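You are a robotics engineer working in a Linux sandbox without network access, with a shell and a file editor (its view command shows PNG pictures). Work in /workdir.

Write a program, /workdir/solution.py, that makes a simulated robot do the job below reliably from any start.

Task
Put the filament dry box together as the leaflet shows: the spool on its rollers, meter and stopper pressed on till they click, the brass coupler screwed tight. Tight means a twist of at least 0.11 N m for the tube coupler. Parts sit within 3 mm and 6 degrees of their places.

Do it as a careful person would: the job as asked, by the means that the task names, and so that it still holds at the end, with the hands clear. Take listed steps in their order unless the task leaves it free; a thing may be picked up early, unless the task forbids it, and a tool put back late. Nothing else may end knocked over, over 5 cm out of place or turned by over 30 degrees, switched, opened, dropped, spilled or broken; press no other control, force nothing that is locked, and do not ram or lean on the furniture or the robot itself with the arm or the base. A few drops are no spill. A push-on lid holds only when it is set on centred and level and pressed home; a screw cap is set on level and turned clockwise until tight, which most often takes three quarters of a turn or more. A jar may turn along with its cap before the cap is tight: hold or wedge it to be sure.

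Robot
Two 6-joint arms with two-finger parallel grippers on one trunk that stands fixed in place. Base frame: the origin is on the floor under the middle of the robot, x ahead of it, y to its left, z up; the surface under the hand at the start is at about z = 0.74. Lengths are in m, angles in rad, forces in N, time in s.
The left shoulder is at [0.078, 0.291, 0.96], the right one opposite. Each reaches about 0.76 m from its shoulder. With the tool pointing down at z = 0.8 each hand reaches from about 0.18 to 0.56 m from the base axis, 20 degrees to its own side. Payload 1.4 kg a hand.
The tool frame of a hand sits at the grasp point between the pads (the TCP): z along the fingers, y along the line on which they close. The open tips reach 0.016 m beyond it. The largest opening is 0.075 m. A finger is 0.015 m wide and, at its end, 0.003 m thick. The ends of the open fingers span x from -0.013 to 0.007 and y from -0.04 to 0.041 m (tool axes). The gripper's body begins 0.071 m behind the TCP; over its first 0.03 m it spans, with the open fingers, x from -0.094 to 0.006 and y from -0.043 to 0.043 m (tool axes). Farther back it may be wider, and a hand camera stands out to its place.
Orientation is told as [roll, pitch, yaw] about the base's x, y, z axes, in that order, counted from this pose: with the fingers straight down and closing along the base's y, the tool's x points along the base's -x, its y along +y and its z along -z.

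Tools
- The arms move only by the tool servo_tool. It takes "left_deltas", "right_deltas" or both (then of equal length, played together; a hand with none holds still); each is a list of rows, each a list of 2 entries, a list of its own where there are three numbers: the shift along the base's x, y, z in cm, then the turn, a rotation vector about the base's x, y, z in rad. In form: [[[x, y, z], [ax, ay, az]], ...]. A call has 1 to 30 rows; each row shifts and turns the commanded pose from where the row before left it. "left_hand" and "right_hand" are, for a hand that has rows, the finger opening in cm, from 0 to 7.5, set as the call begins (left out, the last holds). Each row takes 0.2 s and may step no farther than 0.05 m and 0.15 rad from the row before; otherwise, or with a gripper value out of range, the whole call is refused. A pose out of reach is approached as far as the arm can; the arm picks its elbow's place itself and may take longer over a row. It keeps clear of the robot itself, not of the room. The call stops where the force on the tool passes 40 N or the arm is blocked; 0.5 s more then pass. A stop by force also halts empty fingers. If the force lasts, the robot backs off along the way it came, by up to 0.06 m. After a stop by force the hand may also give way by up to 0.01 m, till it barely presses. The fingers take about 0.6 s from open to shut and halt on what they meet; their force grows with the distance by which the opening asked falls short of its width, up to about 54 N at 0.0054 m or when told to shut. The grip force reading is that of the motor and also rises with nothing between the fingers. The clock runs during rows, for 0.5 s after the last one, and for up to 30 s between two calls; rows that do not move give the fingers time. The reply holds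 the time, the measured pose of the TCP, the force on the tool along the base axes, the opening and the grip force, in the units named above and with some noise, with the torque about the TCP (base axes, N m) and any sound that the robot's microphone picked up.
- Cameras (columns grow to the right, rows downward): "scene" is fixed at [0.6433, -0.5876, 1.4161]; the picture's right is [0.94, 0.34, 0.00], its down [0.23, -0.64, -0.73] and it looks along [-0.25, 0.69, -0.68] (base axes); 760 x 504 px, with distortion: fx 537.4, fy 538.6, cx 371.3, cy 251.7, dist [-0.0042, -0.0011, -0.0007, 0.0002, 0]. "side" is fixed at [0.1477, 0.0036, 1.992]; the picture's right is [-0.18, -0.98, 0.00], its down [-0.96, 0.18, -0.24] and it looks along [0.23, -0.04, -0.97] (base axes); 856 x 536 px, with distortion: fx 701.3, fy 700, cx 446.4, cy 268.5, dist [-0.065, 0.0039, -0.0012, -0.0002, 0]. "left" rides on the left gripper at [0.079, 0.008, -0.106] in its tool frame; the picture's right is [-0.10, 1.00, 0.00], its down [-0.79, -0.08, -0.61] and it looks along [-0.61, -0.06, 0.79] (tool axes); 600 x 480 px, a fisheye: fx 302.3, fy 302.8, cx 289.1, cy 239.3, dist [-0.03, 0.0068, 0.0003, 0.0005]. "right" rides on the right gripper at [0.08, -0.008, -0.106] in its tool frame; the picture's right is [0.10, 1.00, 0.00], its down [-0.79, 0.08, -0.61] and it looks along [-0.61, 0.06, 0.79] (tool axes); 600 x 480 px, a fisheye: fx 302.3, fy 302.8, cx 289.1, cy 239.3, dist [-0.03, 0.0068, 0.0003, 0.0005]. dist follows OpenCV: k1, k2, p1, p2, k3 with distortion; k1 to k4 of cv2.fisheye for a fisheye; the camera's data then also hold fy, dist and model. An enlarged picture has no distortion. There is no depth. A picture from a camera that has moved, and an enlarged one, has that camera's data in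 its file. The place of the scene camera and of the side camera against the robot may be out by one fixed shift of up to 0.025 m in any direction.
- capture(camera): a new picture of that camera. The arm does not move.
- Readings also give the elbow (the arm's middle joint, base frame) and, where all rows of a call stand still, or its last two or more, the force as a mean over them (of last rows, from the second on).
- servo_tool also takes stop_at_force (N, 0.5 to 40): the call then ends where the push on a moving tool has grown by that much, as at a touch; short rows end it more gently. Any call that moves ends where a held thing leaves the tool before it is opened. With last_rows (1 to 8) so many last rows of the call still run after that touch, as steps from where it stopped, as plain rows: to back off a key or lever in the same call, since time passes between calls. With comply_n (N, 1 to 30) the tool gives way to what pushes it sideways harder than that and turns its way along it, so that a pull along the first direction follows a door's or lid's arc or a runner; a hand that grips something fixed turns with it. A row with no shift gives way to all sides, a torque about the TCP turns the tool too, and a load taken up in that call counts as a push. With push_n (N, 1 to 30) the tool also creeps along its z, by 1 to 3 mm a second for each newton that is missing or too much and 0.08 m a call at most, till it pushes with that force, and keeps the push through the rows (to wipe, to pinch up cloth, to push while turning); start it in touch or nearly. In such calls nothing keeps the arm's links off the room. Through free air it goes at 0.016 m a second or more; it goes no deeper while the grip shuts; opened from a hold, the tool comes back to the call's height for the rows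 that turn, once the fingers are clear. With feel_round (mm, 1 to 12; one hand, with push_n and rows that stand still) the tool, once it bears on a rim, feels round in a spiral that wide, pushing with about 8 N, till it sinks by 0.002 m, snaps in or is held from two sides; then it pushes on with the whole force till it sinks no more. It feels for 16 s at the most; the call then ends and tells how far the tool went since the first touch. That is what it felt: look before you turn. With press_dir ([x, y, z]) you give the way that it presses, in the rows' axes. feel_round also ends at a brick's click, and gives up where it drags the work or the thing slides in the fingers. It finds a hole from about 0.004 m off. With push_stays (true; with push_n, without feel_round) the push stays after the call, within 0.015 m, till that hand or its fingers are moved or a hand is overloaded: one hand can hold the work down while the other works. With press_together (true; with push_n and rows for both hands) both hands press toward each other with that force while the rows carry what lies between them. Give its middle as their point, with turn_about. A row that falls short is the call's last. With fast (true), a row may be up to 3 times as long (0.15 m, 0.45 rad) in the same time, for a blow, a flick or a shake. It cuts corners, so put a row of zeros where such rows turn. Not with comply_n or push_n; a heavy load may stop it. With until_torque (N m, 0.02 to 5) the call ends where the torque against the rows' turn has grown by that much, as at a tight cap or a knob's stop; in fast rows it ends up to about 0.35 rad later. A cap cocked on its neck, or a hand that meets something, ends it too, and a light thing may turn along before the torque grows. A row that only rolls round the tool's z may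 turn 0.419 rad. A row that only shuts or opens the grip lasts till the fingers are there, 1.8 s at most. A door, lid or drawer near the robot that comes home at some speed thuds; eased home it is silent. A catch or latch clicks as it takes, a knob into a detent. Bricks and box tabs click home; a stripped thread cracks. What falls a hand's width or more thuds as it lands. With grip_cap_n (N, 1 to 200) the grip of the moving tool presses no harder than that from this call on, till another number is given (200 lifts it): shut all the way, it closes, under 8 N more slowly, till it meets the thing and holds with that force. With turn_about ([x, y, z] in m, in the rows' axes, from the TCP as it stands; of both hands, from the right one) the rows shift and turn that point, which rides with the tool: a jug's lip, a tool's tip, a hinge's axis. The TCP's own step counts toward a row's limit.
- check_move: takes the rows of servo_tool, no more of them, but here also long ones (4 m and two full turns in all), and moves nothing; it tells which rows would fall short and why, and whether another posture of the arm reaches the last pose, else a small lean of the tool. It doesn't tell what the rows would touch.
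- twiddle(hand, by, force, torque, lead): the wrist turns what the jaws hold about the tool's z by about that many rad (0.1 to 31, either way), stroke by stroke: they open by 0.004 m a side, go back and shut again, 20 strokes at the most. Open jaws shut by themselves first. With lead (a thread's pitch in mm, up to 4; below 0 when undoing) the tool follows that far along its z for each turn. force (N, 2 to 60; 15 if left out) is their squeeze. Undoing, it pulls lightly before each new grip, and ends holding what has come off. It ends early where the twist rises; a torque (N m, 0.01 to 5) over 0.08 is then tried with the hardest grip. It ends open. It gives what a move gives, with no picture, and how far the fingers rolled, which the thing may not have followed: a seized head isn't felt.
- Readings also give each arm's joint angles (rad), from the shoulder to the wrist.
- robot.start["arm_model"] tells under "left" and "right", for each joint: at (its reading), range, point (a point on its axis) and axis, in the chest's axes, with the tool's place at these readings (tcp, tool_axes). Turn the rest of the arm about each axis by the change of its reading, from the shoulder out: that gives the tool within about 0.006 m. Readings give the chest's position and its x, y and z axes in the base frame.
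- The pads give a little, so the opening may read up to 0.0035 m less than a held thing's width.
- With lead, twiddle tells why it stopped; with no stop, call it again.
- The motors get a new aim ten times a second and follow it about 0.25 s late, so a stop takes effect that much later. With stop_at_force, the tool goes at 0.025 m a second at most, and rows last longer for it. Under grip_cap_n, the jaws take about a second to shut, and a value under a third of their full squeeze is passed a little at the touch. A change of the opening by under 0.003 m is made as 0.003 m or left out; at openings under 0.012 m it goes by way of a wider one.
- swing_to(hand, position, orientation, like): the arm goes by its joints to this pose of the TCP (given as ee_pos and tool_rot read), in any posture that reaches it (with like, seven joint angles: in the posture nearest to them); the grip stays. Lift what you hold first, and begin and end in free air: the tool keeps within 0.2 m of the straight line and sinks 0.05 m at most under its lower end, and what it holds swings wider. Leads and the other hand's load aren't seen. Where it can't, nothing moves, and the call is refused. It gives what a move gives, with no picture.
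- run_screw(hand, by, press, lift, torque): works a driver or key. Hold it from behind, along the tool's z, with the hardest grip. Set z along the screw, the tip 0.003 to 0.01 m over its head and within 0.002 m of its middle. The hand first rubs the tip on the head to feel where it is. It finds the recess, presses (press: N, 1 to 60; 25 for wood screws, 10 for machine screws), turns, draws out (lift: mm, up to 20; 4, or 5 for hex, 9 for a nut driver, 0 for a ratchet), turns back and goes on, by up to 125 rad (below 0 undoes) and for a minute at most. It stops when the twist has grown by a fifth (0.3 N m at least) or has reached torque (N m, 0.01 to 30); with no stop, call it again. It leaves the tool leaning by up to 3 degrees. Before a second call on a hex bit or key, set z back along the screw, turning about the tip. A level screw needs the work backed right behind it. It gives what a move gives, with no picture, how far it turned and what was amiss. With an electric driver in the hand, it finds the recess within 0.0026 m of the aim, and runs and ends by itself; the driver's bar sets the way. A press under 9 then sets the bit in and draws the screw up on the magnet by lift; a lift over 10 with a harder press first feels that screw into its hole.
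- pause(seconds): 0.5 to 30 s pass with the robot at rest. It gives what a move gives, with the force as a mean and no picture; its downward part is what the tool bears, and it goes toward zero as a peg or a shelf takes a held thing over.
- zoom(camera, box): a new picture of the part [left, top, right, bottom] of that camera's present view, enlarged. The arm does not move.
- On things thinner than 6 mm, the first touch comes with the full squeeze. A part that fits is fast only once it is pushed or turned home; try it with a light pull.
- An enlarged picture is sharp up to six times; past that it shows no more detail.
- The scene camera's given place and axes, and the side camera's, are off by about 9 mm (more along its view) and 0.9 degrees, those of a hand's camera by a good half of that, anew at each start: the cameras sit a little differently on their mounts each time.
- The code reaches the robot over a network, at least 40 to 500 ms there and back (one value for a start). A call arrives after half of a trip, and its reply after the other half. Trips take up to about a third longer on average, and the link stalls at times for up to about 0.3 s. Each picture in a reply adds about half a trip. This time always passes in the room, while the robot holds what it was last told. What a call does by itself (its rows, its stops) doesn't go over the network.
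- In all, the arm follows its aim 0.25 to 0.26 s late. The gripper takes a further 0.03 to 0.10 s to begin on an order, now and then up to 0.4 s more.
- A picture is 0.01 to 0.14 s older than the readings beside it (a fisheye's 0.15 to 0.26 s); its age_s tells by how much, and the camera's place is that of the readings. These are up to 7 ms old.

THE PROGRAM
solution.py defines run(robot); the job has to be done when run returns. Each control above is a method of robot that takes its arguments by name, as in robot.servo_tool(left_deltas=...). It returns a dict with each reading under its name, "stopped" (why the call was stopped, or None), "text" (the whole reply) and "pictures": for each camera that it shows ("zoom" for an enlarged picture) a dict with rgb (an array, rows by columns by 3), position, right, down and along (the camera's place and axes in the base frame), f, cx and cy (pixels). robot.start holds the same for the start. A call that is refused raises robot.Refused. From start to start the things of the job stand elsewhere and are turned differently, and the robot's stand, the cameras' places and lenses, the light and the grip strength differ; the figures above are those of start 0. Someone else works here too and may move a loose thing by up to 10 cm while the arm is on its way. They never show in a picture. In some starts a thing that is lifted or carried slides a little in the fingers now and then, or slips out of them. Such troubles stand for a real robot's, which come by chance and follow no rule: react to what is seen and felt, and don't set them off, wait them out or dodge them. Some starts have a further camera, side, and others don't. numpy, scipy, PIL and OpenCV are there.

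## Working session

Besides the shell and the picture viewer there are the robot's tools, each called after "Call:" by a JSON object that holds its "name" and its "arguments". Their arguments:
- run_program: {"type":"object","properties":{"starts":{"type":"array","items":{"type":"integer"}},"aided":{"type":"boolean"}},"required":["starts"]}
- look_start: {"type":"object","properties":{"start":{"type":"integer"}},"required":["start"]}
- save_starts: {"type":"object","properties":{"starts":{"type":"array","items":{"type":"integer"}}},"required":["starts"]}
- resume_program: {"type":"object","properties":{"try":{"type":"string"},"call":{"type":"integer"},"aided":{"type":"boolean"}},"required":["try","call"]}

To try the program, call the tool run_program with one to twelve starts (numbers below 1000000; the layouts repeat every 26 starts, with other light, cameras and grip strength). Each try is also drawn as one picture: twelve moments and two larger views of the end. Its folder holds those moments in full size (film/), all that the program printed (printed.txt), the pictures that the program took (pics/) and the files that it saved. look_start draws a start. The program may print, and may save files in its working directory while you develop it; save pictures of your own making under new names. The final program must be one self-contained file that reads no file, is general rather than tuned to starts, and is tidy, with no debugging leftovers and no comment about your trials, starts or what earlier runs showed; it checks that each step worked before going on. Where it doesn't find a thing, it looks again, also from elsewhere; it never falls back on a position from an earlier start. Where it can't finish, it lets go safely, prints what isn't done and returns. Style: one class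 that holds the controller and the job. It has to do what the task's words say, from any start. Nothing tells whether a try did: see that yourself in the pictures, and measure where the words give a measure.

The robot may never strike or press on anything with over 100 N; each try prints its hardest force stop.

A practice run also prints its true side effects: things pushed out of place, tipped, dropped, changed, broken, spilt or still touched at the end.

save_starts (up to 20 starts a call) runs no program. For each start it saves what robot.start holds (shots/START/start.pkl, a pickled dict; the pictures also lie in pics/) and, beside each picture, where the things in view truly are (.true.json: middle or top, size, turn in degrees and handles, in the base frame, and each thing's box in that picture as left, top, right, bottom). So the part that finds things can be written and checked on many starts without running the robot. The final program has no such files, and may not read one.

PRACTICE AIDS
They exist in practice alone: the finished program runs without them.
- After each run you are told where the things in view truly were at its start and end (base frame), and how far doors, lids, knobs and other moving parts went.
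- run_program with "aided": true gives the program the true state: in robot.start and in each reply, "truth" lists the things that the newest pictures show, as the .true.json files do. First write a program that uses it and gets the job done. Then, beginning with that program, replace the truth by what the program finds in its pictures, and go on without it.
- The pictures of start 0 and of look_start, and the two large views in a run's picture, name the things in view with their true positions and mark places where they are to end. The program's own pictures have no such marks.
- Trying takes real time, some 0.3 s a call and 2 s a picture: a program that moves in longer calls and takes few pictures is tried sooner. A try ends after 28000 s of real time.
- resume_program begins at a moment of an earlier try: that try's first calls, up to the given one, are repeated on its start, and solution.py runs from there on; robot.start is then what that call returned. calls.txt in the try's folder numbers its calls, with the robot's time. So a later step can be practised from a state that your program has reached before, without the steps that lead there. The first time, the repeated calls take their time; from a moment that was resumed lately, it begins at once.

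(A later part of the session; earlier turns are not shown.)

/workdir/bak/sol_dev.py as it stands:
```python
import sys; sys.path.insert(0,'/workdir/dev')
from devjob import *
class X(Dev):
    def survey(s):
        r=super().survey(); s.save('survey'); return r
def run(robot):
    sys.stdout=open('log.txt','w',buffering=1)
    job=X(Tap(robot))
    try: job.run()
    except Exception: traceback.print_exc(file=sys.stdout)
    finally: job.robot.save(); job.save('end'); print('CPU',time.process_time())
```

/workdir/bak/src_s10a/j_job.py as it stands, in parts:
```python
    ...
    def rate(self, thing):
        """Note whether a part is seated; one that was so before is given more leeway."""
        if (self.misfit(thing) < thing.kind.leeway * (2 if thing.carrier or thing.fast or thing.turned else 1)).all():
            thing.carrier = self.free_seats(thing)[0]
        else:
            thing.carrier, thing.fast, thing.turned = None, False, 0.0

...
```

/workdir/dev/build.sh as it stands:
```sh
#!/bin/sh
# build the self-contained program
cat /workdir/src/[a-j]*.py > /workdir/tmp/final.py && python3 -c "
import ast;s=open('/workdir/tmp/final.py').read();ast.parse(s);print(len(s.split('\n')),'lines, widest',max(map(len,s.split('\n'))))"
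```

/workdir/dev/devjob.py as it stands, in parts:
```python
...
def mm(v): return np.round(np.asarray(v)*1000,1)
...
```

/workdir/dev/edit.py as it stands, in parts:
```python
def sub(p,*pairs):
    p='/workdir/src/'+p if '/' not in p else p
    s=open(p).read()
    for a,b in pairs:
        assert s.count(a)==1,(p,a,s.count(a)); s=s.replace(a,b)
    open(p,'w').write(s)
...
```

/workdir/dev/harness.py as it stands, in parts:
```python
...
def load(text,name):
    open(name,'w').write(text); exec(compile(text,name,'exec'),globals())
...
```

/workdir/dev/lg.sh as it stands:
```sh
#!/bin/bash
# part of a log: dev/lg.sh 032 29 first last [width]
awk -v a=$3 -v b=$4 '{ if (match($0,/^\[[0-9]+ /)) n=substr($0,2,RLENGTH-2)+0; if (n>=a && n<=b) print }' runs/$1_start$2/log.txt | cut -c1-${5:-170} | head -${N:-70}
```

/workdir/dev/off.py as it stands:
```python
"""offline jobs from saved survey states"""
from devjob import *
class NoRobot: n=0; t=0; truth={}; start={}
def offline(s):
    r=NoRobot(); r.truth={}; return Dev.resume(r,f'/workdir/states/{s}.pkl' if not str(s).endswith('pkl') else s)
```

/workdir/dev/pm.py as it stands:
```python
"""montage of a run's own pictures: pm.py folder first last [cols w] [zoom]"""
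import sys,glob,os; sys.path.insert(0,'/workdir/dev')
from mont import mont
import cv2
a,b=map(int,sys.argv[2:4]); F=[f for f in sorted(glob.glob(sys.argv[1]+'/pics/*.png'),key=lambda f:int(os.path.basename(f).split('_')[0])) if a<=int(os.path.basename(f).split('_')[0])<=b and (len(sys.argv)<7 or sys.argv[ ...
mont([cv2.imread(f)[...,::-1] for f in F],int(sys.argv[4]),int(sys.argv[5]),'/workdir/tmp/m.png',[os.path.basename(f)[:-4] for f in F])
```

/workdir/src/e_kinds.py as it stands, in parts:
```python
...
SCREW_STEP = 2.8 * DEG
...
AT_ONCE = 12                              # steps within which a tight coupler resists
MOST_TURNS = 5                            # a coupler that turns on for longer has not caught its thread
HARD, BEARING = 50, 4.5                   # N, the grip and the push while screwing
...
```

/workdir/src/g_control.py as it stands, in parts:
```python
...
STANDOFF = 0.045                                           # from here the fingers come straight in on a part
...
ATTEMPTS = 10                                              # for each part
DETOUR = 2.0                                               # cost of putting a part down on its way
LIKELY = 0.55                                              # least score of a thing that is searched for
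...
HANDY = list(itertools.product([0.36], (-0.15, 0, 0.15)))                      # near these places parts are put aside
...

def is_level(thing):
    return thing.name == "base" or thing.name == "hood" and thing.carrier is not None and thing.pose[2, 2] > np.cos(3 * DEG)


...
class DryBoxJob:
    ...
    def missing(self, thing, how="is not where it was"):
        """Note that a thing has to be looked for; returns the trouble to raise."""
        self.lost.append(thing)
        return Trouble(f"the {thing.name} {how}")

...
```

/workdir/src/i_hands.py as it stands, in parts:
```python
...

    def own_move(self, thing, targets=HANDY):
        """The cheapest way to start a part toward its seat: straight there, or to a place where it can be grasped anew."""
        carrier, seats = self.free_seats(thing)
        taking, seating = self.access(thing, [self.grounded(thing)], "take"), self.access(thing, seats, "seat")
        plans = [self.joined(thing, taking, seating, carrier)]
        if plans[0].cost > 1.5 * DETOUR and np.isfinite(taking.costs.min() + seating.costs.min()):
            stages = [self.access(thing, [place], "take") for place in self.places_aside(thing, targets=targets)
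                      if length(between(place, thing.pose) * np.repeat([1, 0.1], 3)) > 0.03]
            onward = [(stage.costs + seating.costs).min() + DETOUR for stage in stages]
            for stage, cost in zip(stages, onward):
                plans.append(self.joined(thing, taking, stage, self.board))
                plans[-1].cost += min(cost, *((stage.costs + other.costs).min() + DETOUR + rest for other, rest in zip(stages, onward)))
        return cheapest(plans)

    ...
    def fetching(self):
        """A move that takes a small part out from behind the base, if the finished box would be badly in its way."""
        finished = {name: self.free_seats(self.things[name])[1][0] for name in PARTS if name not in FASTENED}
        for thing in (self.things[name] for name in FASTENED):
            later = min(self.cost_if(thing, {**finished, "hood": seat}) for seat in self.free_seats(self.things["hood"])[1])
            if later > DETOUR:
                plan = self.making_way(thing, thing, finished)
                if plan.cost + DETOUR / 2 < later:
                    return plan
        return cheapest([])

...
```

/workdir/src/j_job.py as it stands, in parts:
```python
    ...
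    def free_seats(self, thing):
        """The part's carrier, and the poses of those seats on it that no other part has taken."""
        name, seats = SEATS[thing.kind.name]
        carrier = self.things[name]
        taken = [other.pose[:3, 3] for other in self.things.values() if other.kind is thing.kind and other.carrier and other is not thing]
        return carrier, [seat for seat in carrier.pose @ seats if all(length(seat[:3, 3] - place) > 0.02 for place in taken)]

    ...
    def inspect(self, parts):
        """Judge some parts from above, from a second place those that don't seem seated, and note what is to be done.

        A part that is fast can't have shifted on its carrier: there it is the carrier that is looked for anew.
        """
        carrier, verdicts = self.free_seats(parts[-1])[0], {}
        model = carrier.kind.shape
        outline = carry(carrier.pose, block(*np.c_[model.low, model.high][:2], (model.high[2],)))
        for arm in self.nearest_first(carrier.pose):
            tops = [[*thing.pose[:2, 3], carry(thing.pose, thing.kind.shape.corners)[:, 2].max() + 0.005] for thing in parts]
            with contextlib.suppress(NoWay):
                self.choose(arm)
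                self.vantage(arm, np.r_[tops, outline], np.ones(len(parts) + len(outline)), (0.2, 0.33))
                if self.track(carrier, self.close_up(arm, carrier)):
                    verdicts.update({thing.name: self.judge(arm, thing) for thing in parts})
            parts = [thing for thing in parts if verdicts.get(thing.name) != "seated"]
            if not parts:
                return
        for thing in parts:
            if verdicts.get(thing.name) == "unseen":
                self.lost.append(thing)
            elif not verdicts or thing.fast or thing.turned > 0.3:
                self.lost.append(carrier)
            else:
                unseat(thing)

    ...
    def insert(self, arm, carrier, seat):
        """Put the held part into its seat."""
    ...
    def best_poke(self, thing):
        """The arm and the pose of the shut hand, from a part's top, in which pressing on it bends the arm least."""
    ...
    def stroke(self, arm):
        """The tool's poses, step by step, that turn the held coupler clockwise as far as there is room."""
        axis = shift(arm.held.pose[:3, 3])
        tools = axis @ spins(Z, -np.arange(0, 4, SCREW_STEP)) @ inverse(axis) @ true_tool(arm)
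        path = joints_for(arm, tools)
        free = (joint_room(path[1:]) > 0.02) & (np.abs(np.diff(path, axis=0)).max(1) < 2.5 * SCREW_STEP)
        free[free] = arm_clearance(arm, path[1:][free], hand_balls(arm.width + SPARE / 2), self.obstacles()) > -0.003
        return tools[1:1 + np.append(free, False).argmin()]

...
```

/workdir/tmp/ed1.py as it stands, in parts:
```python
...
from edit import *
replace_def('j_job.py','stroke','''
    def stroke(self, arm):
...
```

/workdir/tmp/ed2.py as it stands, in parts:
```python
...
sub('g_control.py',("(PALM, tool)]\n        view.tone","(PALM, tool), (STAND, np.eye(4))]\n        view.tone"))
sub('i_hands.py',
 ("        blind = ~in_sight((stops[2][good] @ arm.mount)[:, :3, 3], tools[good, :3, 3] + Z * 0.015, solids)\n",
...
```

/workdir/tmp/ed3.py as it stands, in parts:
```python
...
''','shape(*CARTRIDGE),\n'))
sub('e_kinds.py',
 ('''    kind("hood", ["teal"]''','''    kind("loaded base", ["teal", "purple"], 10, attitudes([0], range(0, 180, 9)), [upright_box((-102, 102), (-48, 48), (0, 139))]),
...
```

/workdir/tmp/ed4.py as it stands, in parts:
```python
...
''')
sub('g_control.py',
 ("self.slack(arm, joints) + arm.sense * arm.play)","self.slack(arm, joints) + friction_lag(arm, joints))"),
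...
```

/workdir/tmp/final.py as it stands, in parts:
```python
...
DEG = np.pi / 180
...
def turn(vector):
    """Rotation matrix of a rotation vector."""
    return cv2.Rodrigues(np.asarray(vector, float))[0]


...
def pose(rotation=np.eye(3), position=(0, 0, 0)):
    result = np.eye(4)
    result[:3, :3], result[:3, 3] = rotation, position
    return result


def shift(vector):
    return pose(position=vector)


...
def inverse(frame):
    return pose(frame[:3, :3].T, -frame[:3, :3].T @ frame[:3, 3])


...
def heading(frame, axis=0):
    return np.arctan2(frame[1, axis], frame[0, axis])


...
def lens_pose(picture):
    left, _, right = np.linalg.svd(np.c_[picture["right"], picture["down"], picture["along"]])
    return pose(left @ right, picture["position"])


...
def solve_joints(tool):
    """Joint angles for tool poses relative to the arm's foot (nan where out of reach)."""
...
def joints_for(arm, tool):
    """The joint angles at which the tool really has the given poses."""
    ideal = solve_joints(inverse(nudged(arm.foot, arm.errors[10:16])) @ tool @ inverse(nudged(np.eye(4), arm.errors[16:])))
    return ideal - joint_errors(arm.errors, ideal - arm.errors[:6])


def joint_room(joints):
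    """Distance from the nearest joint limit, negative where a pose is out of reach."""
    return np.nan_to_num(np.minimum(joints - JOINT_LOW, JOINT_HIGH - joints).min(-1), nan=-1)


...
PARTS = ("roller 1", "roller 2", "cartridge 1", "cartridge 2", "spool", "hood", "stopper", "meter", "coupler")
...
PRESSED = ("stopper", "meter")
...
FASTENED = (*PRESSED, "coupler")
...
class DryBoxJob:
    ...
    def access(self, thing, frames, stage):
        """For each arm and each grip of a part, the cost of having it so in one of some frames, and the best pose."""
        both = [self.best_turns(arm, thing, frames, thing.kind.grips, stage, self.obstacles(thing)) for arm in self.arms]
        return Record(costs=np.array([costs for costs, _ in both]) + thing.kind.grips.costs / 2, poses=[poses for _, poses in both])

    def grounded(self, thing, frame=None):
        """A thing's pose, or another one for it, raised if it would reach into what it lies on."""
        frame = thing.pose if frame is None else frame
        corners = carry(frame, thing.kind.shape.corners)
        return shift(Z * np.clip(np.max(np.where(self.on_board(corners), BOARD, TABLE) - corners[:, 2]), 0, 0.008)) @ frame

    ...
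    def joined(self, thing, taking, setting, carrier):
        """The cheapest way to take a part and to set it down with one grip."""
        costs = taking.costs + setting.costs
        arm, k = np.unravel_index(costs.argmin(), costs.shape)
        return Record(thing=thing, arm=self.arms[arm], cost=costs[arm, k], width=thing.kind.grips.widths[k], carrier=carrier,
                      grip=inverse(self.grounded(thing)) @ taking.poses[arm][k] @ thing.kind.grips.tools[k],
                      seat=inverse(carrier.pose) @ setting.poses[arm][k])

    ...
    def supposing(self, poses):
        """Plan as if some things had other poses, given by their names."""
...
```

View /workdir/tmp/m.png

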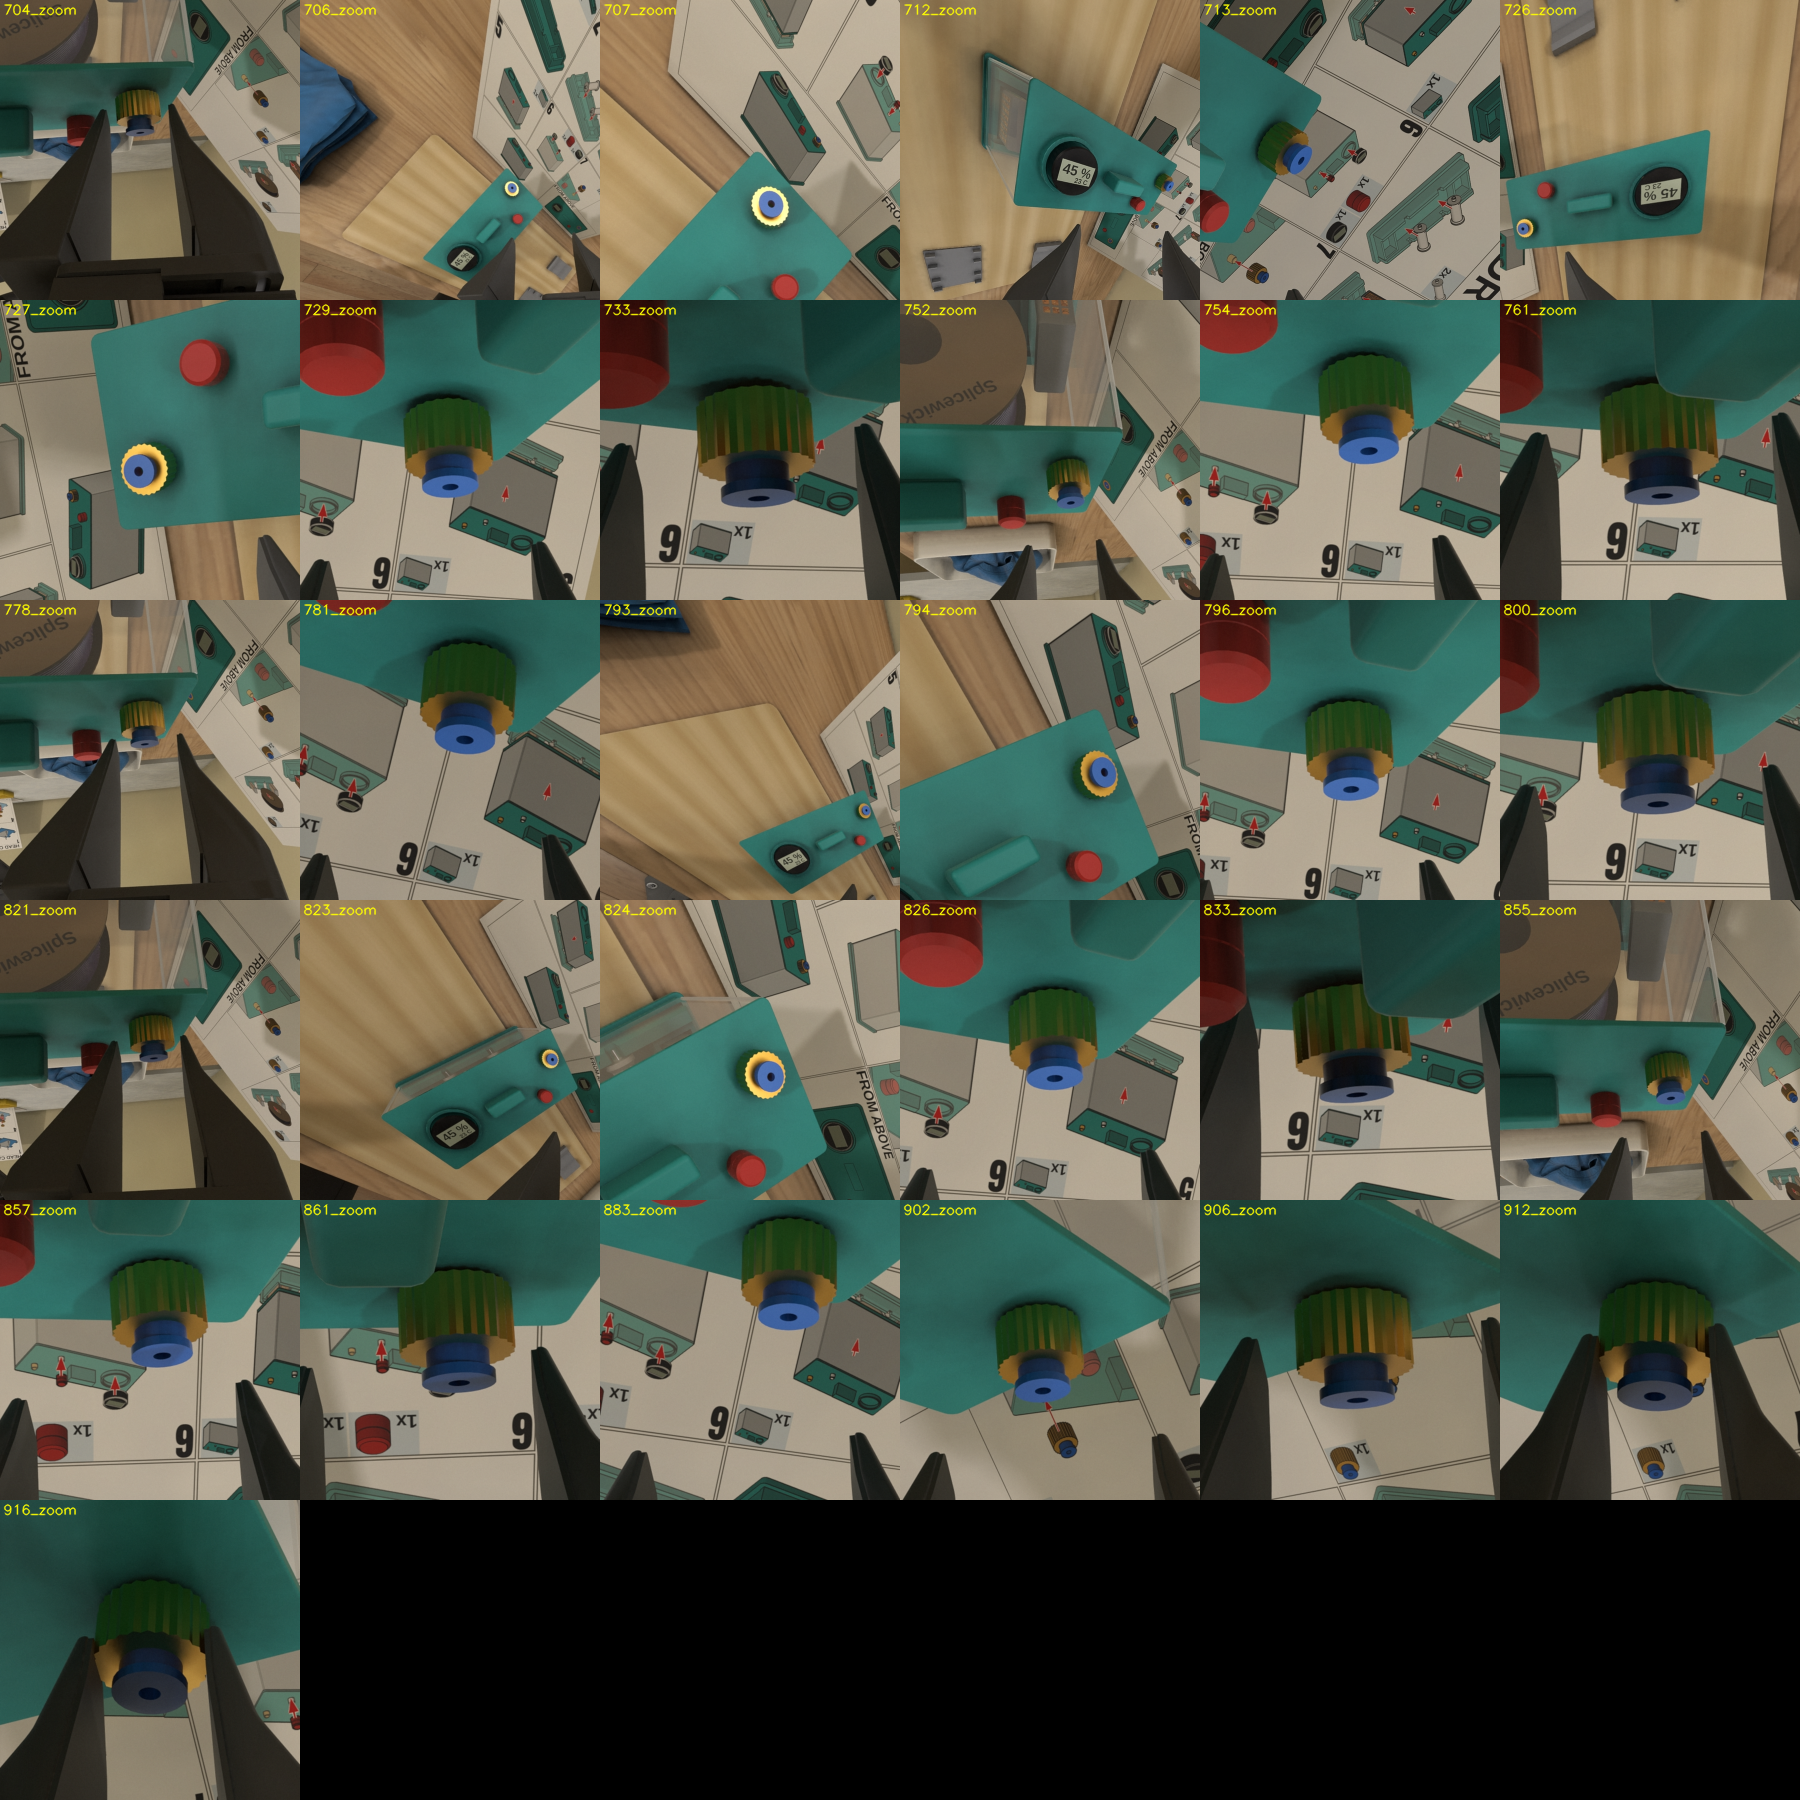

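```bash
cd /workdir && cat > tmp/t29.py <<'E'
import sys,json,glob; sys.path.insert(0,'/workdir/dev')
from off import *
job=offline('/workdir/runs/032_start29/state_end.pkl'); arm=job.arms[0]
for n in (684,704,733,752,761,778,800,821,833,855,861,883):
    p=json.load(open(f'/workdir/runs/033_start29/pics/{n}_zoom.json'))
    T=lens_pose(p)@inverse(arm.reported_mount); print(n,mm(T[:3,3]),np.round(solve_joints(inverse(arm.foot)@T),2),round(np.arccos(-T[2,2])/DEG))
E
python3 tmp/t29.py; cat > tmp/p3.py <<'E'
import sys; sys.path.insert(0,'/workdir/dev')
from off import *
for s in sys.argv[1:]:
    job=offline(s); line=f'{s:>2} '; b=job.things['base']; line+=f'{b.pose[0,3]:.2f} {b.pose[1,3]:5.2f} {heading(b.pose)/DEG:4.0f} '
    for n in PARTS[:5]:
        th=job.things[n]; c,ss=job.free_seats(th); th.pose=ss[0]; th.carrier=c
    hood=job.things['hood']
    for seat in job.free_seats(hood)[1]:
        line+=f' || hood {job.joined(hood,job.access(hood,[job.grounded(hood)],"take"),job.access(hood,[seat],"seat"),b).cost:4.1f}'
        with job.supposing({'hood':seat}):
            poses={n:job.free_seats(job.things[n])[1][0] for n in FASTENED}
            with job.supposing(poses):
                for n in FASTENED:
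                    th=job.things[n]; line+=f' {n[:3]} {job.access(th,[poses[n]],"seat").costs.min():3.1f}'
                    try: x=DryBoxJob.best_poke(job,th).cost if n in PRESSED else 2*job.access(th,[poses[n]],'screw').costs.min()
                    except Trouble: x=np.inf
                    line+=f'/{x:4.1f}'
    print(line,flush=True)
E
(python3 tmp/p3.py 0 1 2 3 4 5 6 7 8 9 10 11 12 > tmp/o1.txt &  python3 tmp/p3.py 13 14 15 16 17 18 19 20 21 22 23 24 > tmp/o2.txt; wait); cat tmp/o1.txt tmp/o2.txt
```

```text
684 [581.7  69.5 934.6] [-0.5  0.8  0.9  0.8  0.5 -0.8] 43
704 [597.6  83.1 938.1] [-0.3  1.1  0.4  1.2 -0.6  1. ] 42
733 [579.2  69.6 934.6] [-0.5  0.9  0.8  1.   0.6 -0.9] 42
752 [590.4  88.9 972.9] [-0.3  1.   0.5  1.2 -0.6  1. ] 44
761 [577.5  72.5 933. ] [-0.5  0.9  0.9  0.9  0.5 -0.8] 42
778 [597.9  80.  944.4] [-0.3  1.1  0.5  1.1 -0.6  1. ] 44
800 [583.5  72.7 939.7] [-0.5  0.9  0.9  0.9  0.6 -0.8] 43
821 [595.3  84.4 938.5] [-0.3  1.1  0.5  1.1 -0.6  1. ] 43
833 [574.9  71.3 925.8] [-0.5  0.9  0.8  1.   0.6 -0.9] 41
855 [592.1 104.4 974. ] [-0.2  1.   0.5  1.2 -0.6  1. ] 42
861 [586.4  69.5 940.8] [-0.5  0.7  1.1  0.6  0.4 -0.5] 45
883 [567.5  56.3 980.1] [-0.6  0.8  0.8  0.9  0.6 -0.9] 46
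 0 0.48 -0.05   89  || hood  1.6 sto 0.5/ 8.0 met 0.4/ 5.5 cou 0.4/ 4.6 || hood  2.2 sto 0.2/ 5.2 met 0.6/ 7.5 cou 0.3/ 4.0
 1 0.44  0.01   92  || hood  0.7 sto 0.2/ 5.7 met 0.4/ 5.6 cou 0.2/ 2.8 || hood  2.0 sto 0.3/ 5.4 met 0.4/ 5.0 cou 0.3/ 4.2
 2 0.49 -0.00   89  || hood  1.7 sto 0.4/ 7.9 met 0.6/ 6.8 cou 0.3/ 4.3 || hood  inf sto 0.3/ 6.1 met 0.6/ 7.1 cou 0.4/ 4.7
 3 0.50  0.08  179  || hood  inf sto 0.2/ 4.9 met 0.8/ 8.8 cou 0.2/ 3.0 || hood  1.2 sto 0.6/ 8.3 met 0.4/ 4.9 cou 0.6/ 6.5
 4 0.48  0.02   92  || hood  1.0 sto 0.4/ 7.0 met 0.6/ 6.7 cou 0.2/ 3.6 || hood  2.5 sto 0.4/ 6.1 met 0.4/ 5.9 cou 0.4/ 4.8
 5 0.45  0.04   12  || hood  1.7 sto 0.4/ 7.6 met 0.4/ 4.8 cou 0.4/ 5.2 || hood  0.7 sto 0.2/ 4.8 met 0.6/ 7.5 cou 0.2/ 3.2
 6 0.46 -0.15   90  || hood  0.5 sto 0.3/ 5.7 met 0.4/ 4.5 cou 0.2/ 3.7 || hood  inf sto 0.2/ 3.9 met 0.4/ 5.3 cou 0.2/ 3.2
 7 0.49  0.05   93  || hood  2.8 sto 0.4/ 6.8 met 0.6/ 7.8 cou 0.3/ 3.7 || hood  inf sto 0.4/ 7.2 met 0.4/ 5.7 cou 0.5/ 5.5
 8 0.39 -0.04   92  || hood  1.4 sto 0.2/ 5.5 met 0.4/ 3.8 cou 0.2/ 3.0 || hood  1.0 sto 0.2/ 3.7 met 0.4/ 4.8 cou 0.2/ 2.7
 9 0.56  0.05   88  || hood  inf sto 0.7/ 9.7 met 0.9/10.3 cou 0.4/ 5.3 || hood  inf sto 0.7/ 9.7 met 0.8/ 8.3 cou 0.8/ 7.0
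10 0.49 -0.07  119  || hood  inf sto 0.4/ 7.2 met 0.5/ 6.4 cou 0.3/ 4.2 || hood  1.5 sto 0.3/ 5.7 met 0.5/ 6.3 cou 0.4/ 4.8
11 0.53  0.01   95  || hood  1.9 sto 0.6/ 8.5 met 0.7/ 8.3 cou 0.4/ 4.7 || hood  inf sto 0.4/ 7.8 met 0.6/ 7.5 cou 0.6/ 5.8
12 0.38 -0.16  118  || hood  inf sto 0.2/ 3.6 met 0.3/ 3.4 cou 0.2/ 2.4 || hood  0.7 sto 0.2/ 3.1 met 0.3/ 3.3 cou 0.2/ 2.4
13 0.43  0.08   92  || hood  0.4 sto 0.2/ 4.7 met 0.4/ 5.7 cou 0.2/ 2.4 || hood  0.5 sto 0.2/ 4.9 met 0.3/ 3.9 cou 0.4/ 4.4
14 0.41  0.01    5  || hood  0.7 sto 0.4/ 6.9 met 0.3/ 4.6 cou 0.4/ 5.0 || hood  inf sto 0.2/ 4.4 met 0.6/ 7.2 cou 0.2/ 2.7
15 0.44 -0.00   90  || hood  0.9 sto 0.3/ 5.9 met 0.4/ 5.2 cou 0.2/ 3.1 || hood  2.0 sto 0.2/ 4.9 met 0.4/ 5.2 cou 0.2/ 3.8
16 0.46 -0.10   92  || hood  inf sto 0.4/ 6.8 met 0.4/ 4.8 cou 0.3/ 4.2 || hood  1.4 sto 0.2/ 4.5 met 0.5/ 6.0 cou 0.2/ 3.6
17 0.44 -0.18   92  || hood  inf sto 0.2/ 4.8 met 0.4/ 3.8 cou 0.2/ 2.7 || hood  0.5 sto 0.2/ 3.5 met 0.4/ 4.6 cou 0.2/ 2.4
18 0.41  0.03  175  || hood  inf sto 0.2/ 3.8 met 0.6/ 6.6 cou 0.2/ 2.4 || hood  0.7 sto 0.4/ 6.3 met 0.4/ 3.8 cou 0.4/ 4.6
19 0.39 -0.01  104  || hood  1.0 sto 0.2/ 4.9 met 0.4/ 4.6 cou 0.2/ 2.7 || hood  1.1 sto 0.2/ 4.2 met 0.4/ 4.4 cou 0.2/ 3.5
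20 0.47 -0.11   88  || hood  2.6 sto 0.4/ 6.7 met 0.3/ 4.7 cou 0.3/ 4.4 || hood  1.9 sto 0.2/ 4.3 met 0.5/ 6.1 cou 0.2/ 3.3
21 0.43 -0.10   90  || hood  2.3 sto 0.3/ 5.7 met 0.3/ 4.1 cou 0.2/ 3.7 || hood  1.1 sto 0.2/ 3.8 met 0.4/ 5.4 cou 0.2/ 2.7
22 0.45 -0.12  172  || hood  inf sto 0.2/ 4.5 met 0.5/ 6.3 cou 0.2/ 2.4 || hood  1.5 sto 0.3/ 5.6 met 0.3/ 3.7 cou 0.4/ 4.8
23 0.38 -0.07   88  || hood  1.5 sto 0.2/ 5.1 met 0.3/ 3.5 cou 0.2/ 3.3 || hood  1.0 sto 0.2/ 3.4 met 0.4/ 5.0 cou 0.2/ 2.4
24 0.49 -0.09   92  || hood  1.7 sto 0.4/ 7.5 met 0.4/ 5.4 cou 0.4/ 4.8 || hood  inf sto 0.2/ 5.1 met 0.6/ 7.2 cou 0.3/ 4.0
```

```bash
cd /workdir && python3 - <<'E'
import sys; sys.path.insert(0,'dev')
from edit import *
sub('g_control.py',
('''def is_level(thing):''','''def is_bound(thing):
    """Whether a part can't have shifted on its carrier."""
    return thing.fast or thing.turned > 0.3


def is_level(thing):'''),
('''        """Note that a thing has to be looked for; returns the trouble to raise."""
        self.lost.append(thing)
''','''        """Note that a thing has to be looked for, after what it is bound to; returns the trouble to raise."""
        self.lost += [thing.carrier] * is_bound(thing) + [thing]
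'''),
('''DETOUR = 2.0 ''','''HARD_TO_TURN = 2.5                                         # cost of screwing that is worth turning the hood round for
DETOUR = 2.0 '''))
sub('j_job.py',
('''        A part that is fast can't have shifted on its carrier: there it is the carrier that is looked for anew.''',
 '''        Where a bound part seems amiss, it is the carrier that is looked for anew.'''),
('''            elif not verdicts or thing.fast or thing.turned > 0.3:''','''            elif not verdicts or is_bound(thing):'''),
('''that turn the held coupler clockwise as far as there is room."""''','''that turn the held coupler clockwise as far as there is room, also to draw back."""'''),
('''        path = joints_for(arm, tools)
        free = (joint_room(path[1:]) > 0.02) & (np.abs(np.diff(path, axis=0)).max(1) < 2.5 * SCREW_STEP)
''','''        path, drawn_back = joints_for(arm, np.array([tools, tools @ shift(-Z * 0.8 * STANDOFF)]))
        free = np.minimum(joint_room(path), joint_room(drawn_back))[1:] > 0.02
        free &= np.abs(np.diff(path, axis=0)).max(1) < 2.5 * SCREW_STEP
'''))
sub('e_kinds.py',('MOST_TURNS = 5 ','MOST_TURNS = 7 '))
sub('i_hands.py',
('''    def own_move(self, thing, targets=HANDY):''','''    def handy_seats(self, thing):
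        """The free seats of a part; the hood's only the way round in which the coupler will be easy enough to turn."""
        seats, coupler, costs = self.free_seats(thing)[1], self.things["coupler"], []
        if thing.name != "hood":
            return seats
        for seat in seats:
            with self.supposing({"hood": seat}):
                costs.append(self.access(coupler, self.free_seats(coupler)[1], "screw").costs.min())
        return [seat for seat, cost in zip(seats, costs) if cost <= max(min(costs) + 0.2, HARD_TO_TURN)]

    def own_move(self, thing, targets=HANDY):'''),
('''        carrier, seats = self.free_seats(thing)
        taking, seating = self.access(thing, [self.grounded(thing)], "take"), self.access(thing, seats, "seat")
''','''        carrier = self.free_seats(thing)[0]
        taking, seating = self.access(thing, [self.grounded(thing)], "take"), self.access(thing, self.handy_seats(thing), "seat")
'''),
('''for seat in self.free_seats(self.things["hood"])[1])
''','''for seat in hood_seats)
'''),
('''        for thing in (self.things[name] for name in FASTENED):
            later''','''        hood_seats = self.handy_seats(self.things["hood"])
        for thing in (self.things[name] for name in FASTENED):
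            later'''))
E
dev/build.sh; (python3 tmp/p2.py 3 5 7 9 10 > tmp/o1.txt &  python3 tmp/p2.py 11 14 2 22 24 > tmp/o2.txt; wait); cat tmp/o1.txt tmp/o2.txt
```

```text
2243 lines, widest 140
[0 0s]   ORIENT meter by 180 now 2 [0]
 3 | rol r0.6/24 | rol spo:r4.2/7H r1.3/31 | car l0.0/1 | car l2.6/31 | spo l0.1/5 | hoo l3.2/1 l1.2/45 | sto l0.2/1 | met l1.4/39 | cou l0.3/7 | turn 3.0 15
 5 | rol r0.4/14 | rol r0.9/15 | car r0.1/9 | car l1.5/40 | spo r0.2/3 | hoo l0.7/35 | sto l0.3/0 | met l0.9/30 | cou l0.5/10 | turn 3.2 7
 7 | rol sto:r1.3/32 cou:l1.2/22 r1.1/23 | rol l0.6/15 | car r0.3/19 | car l0.5/20 | spo r5.0/3H l0.2/0 | hoo l2.8/49 | sto l0.6/20 | met l0.9/27 | cou l0.5/10 | turn 3.7 13
 9 | rol r1.5/20 | rol r2.2/32 | car r0.8/30 | car hoo:l6.0/15 r4.8/50 l1.1/20 | spo r6.3/9H r1.5/0 | hoo l1.6/50 | sto l1.1/39 | met r1.5/41 | cou l0.7/27 | turn 5.3 21
10 | rol r0.6/10 | rol r0.3/17 | car l0.2/14 | car r0.2/21 | spo r0.4/5 | hoo r1.5/45 | sto l4.8/6 r1.7/50 | met r0.6/18 | cou r1.2/29 | turn 4.8 36
11 | rol r1.2/31 | rol r0.8/31 | car l0.3/20 | car r6.6/7 r4.1/50 r0.5/20 | spo r0.7/5 | hoo l1.9/50 | sto l1.4/33 | met r1.2/36 | cou l1.2/17 | turn 4.7 10
14 | rol r0.2/10 | rol r0.3/17 | car l0.0/1 | car r0.7/31 | spo r0.1/1 | hoo l0.7/33 | sto l1.2/23 | met l2.8/18 l0.4/10 | cou l0.9/22 | turn 5.0 30
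 2 | rol r0.3/16 | rol r0.9/18 | car r0.3/5 | car l3.7/40 l0.2/20 | spo r0.5/5 | hoo l1.7/49 | sto l0.9/30 | met r0.7/20 | cou l0.5/20 | turn 4.3 11
[39 0s]   ORIENT meter by 180 now 2 [0]
22 | rol r0.2/4 | rol r0.9/31 | car r0.2/1 | car r0.3/20 | spo r0.0/3 | hoo r1.5/30 | sto r0.4/10 | met r0.4/2 | cou r0.7/18 | turn 4.8 9
24 | rol met:r1.3/29 r0.8/30 | rol r0.4/14 | car r0.1/10 | car r0.8/20 | spo r0.3/4 | hoo r1.7/50 | sto r0.7/29 | met r0.6/20 | cou r0.6/11 | turn 4.8 12
```

```bash
cd /workdir && cp bak/sol_dev.py solution.py && cp -r src bak/src_034 && sed -i 's/r=super().survey(); s.save(.survey.); return r/super().survey(); s.save("survey")/' solution.py && cp solution.py bak/sol_dev.py
```

```text
(no output)
```

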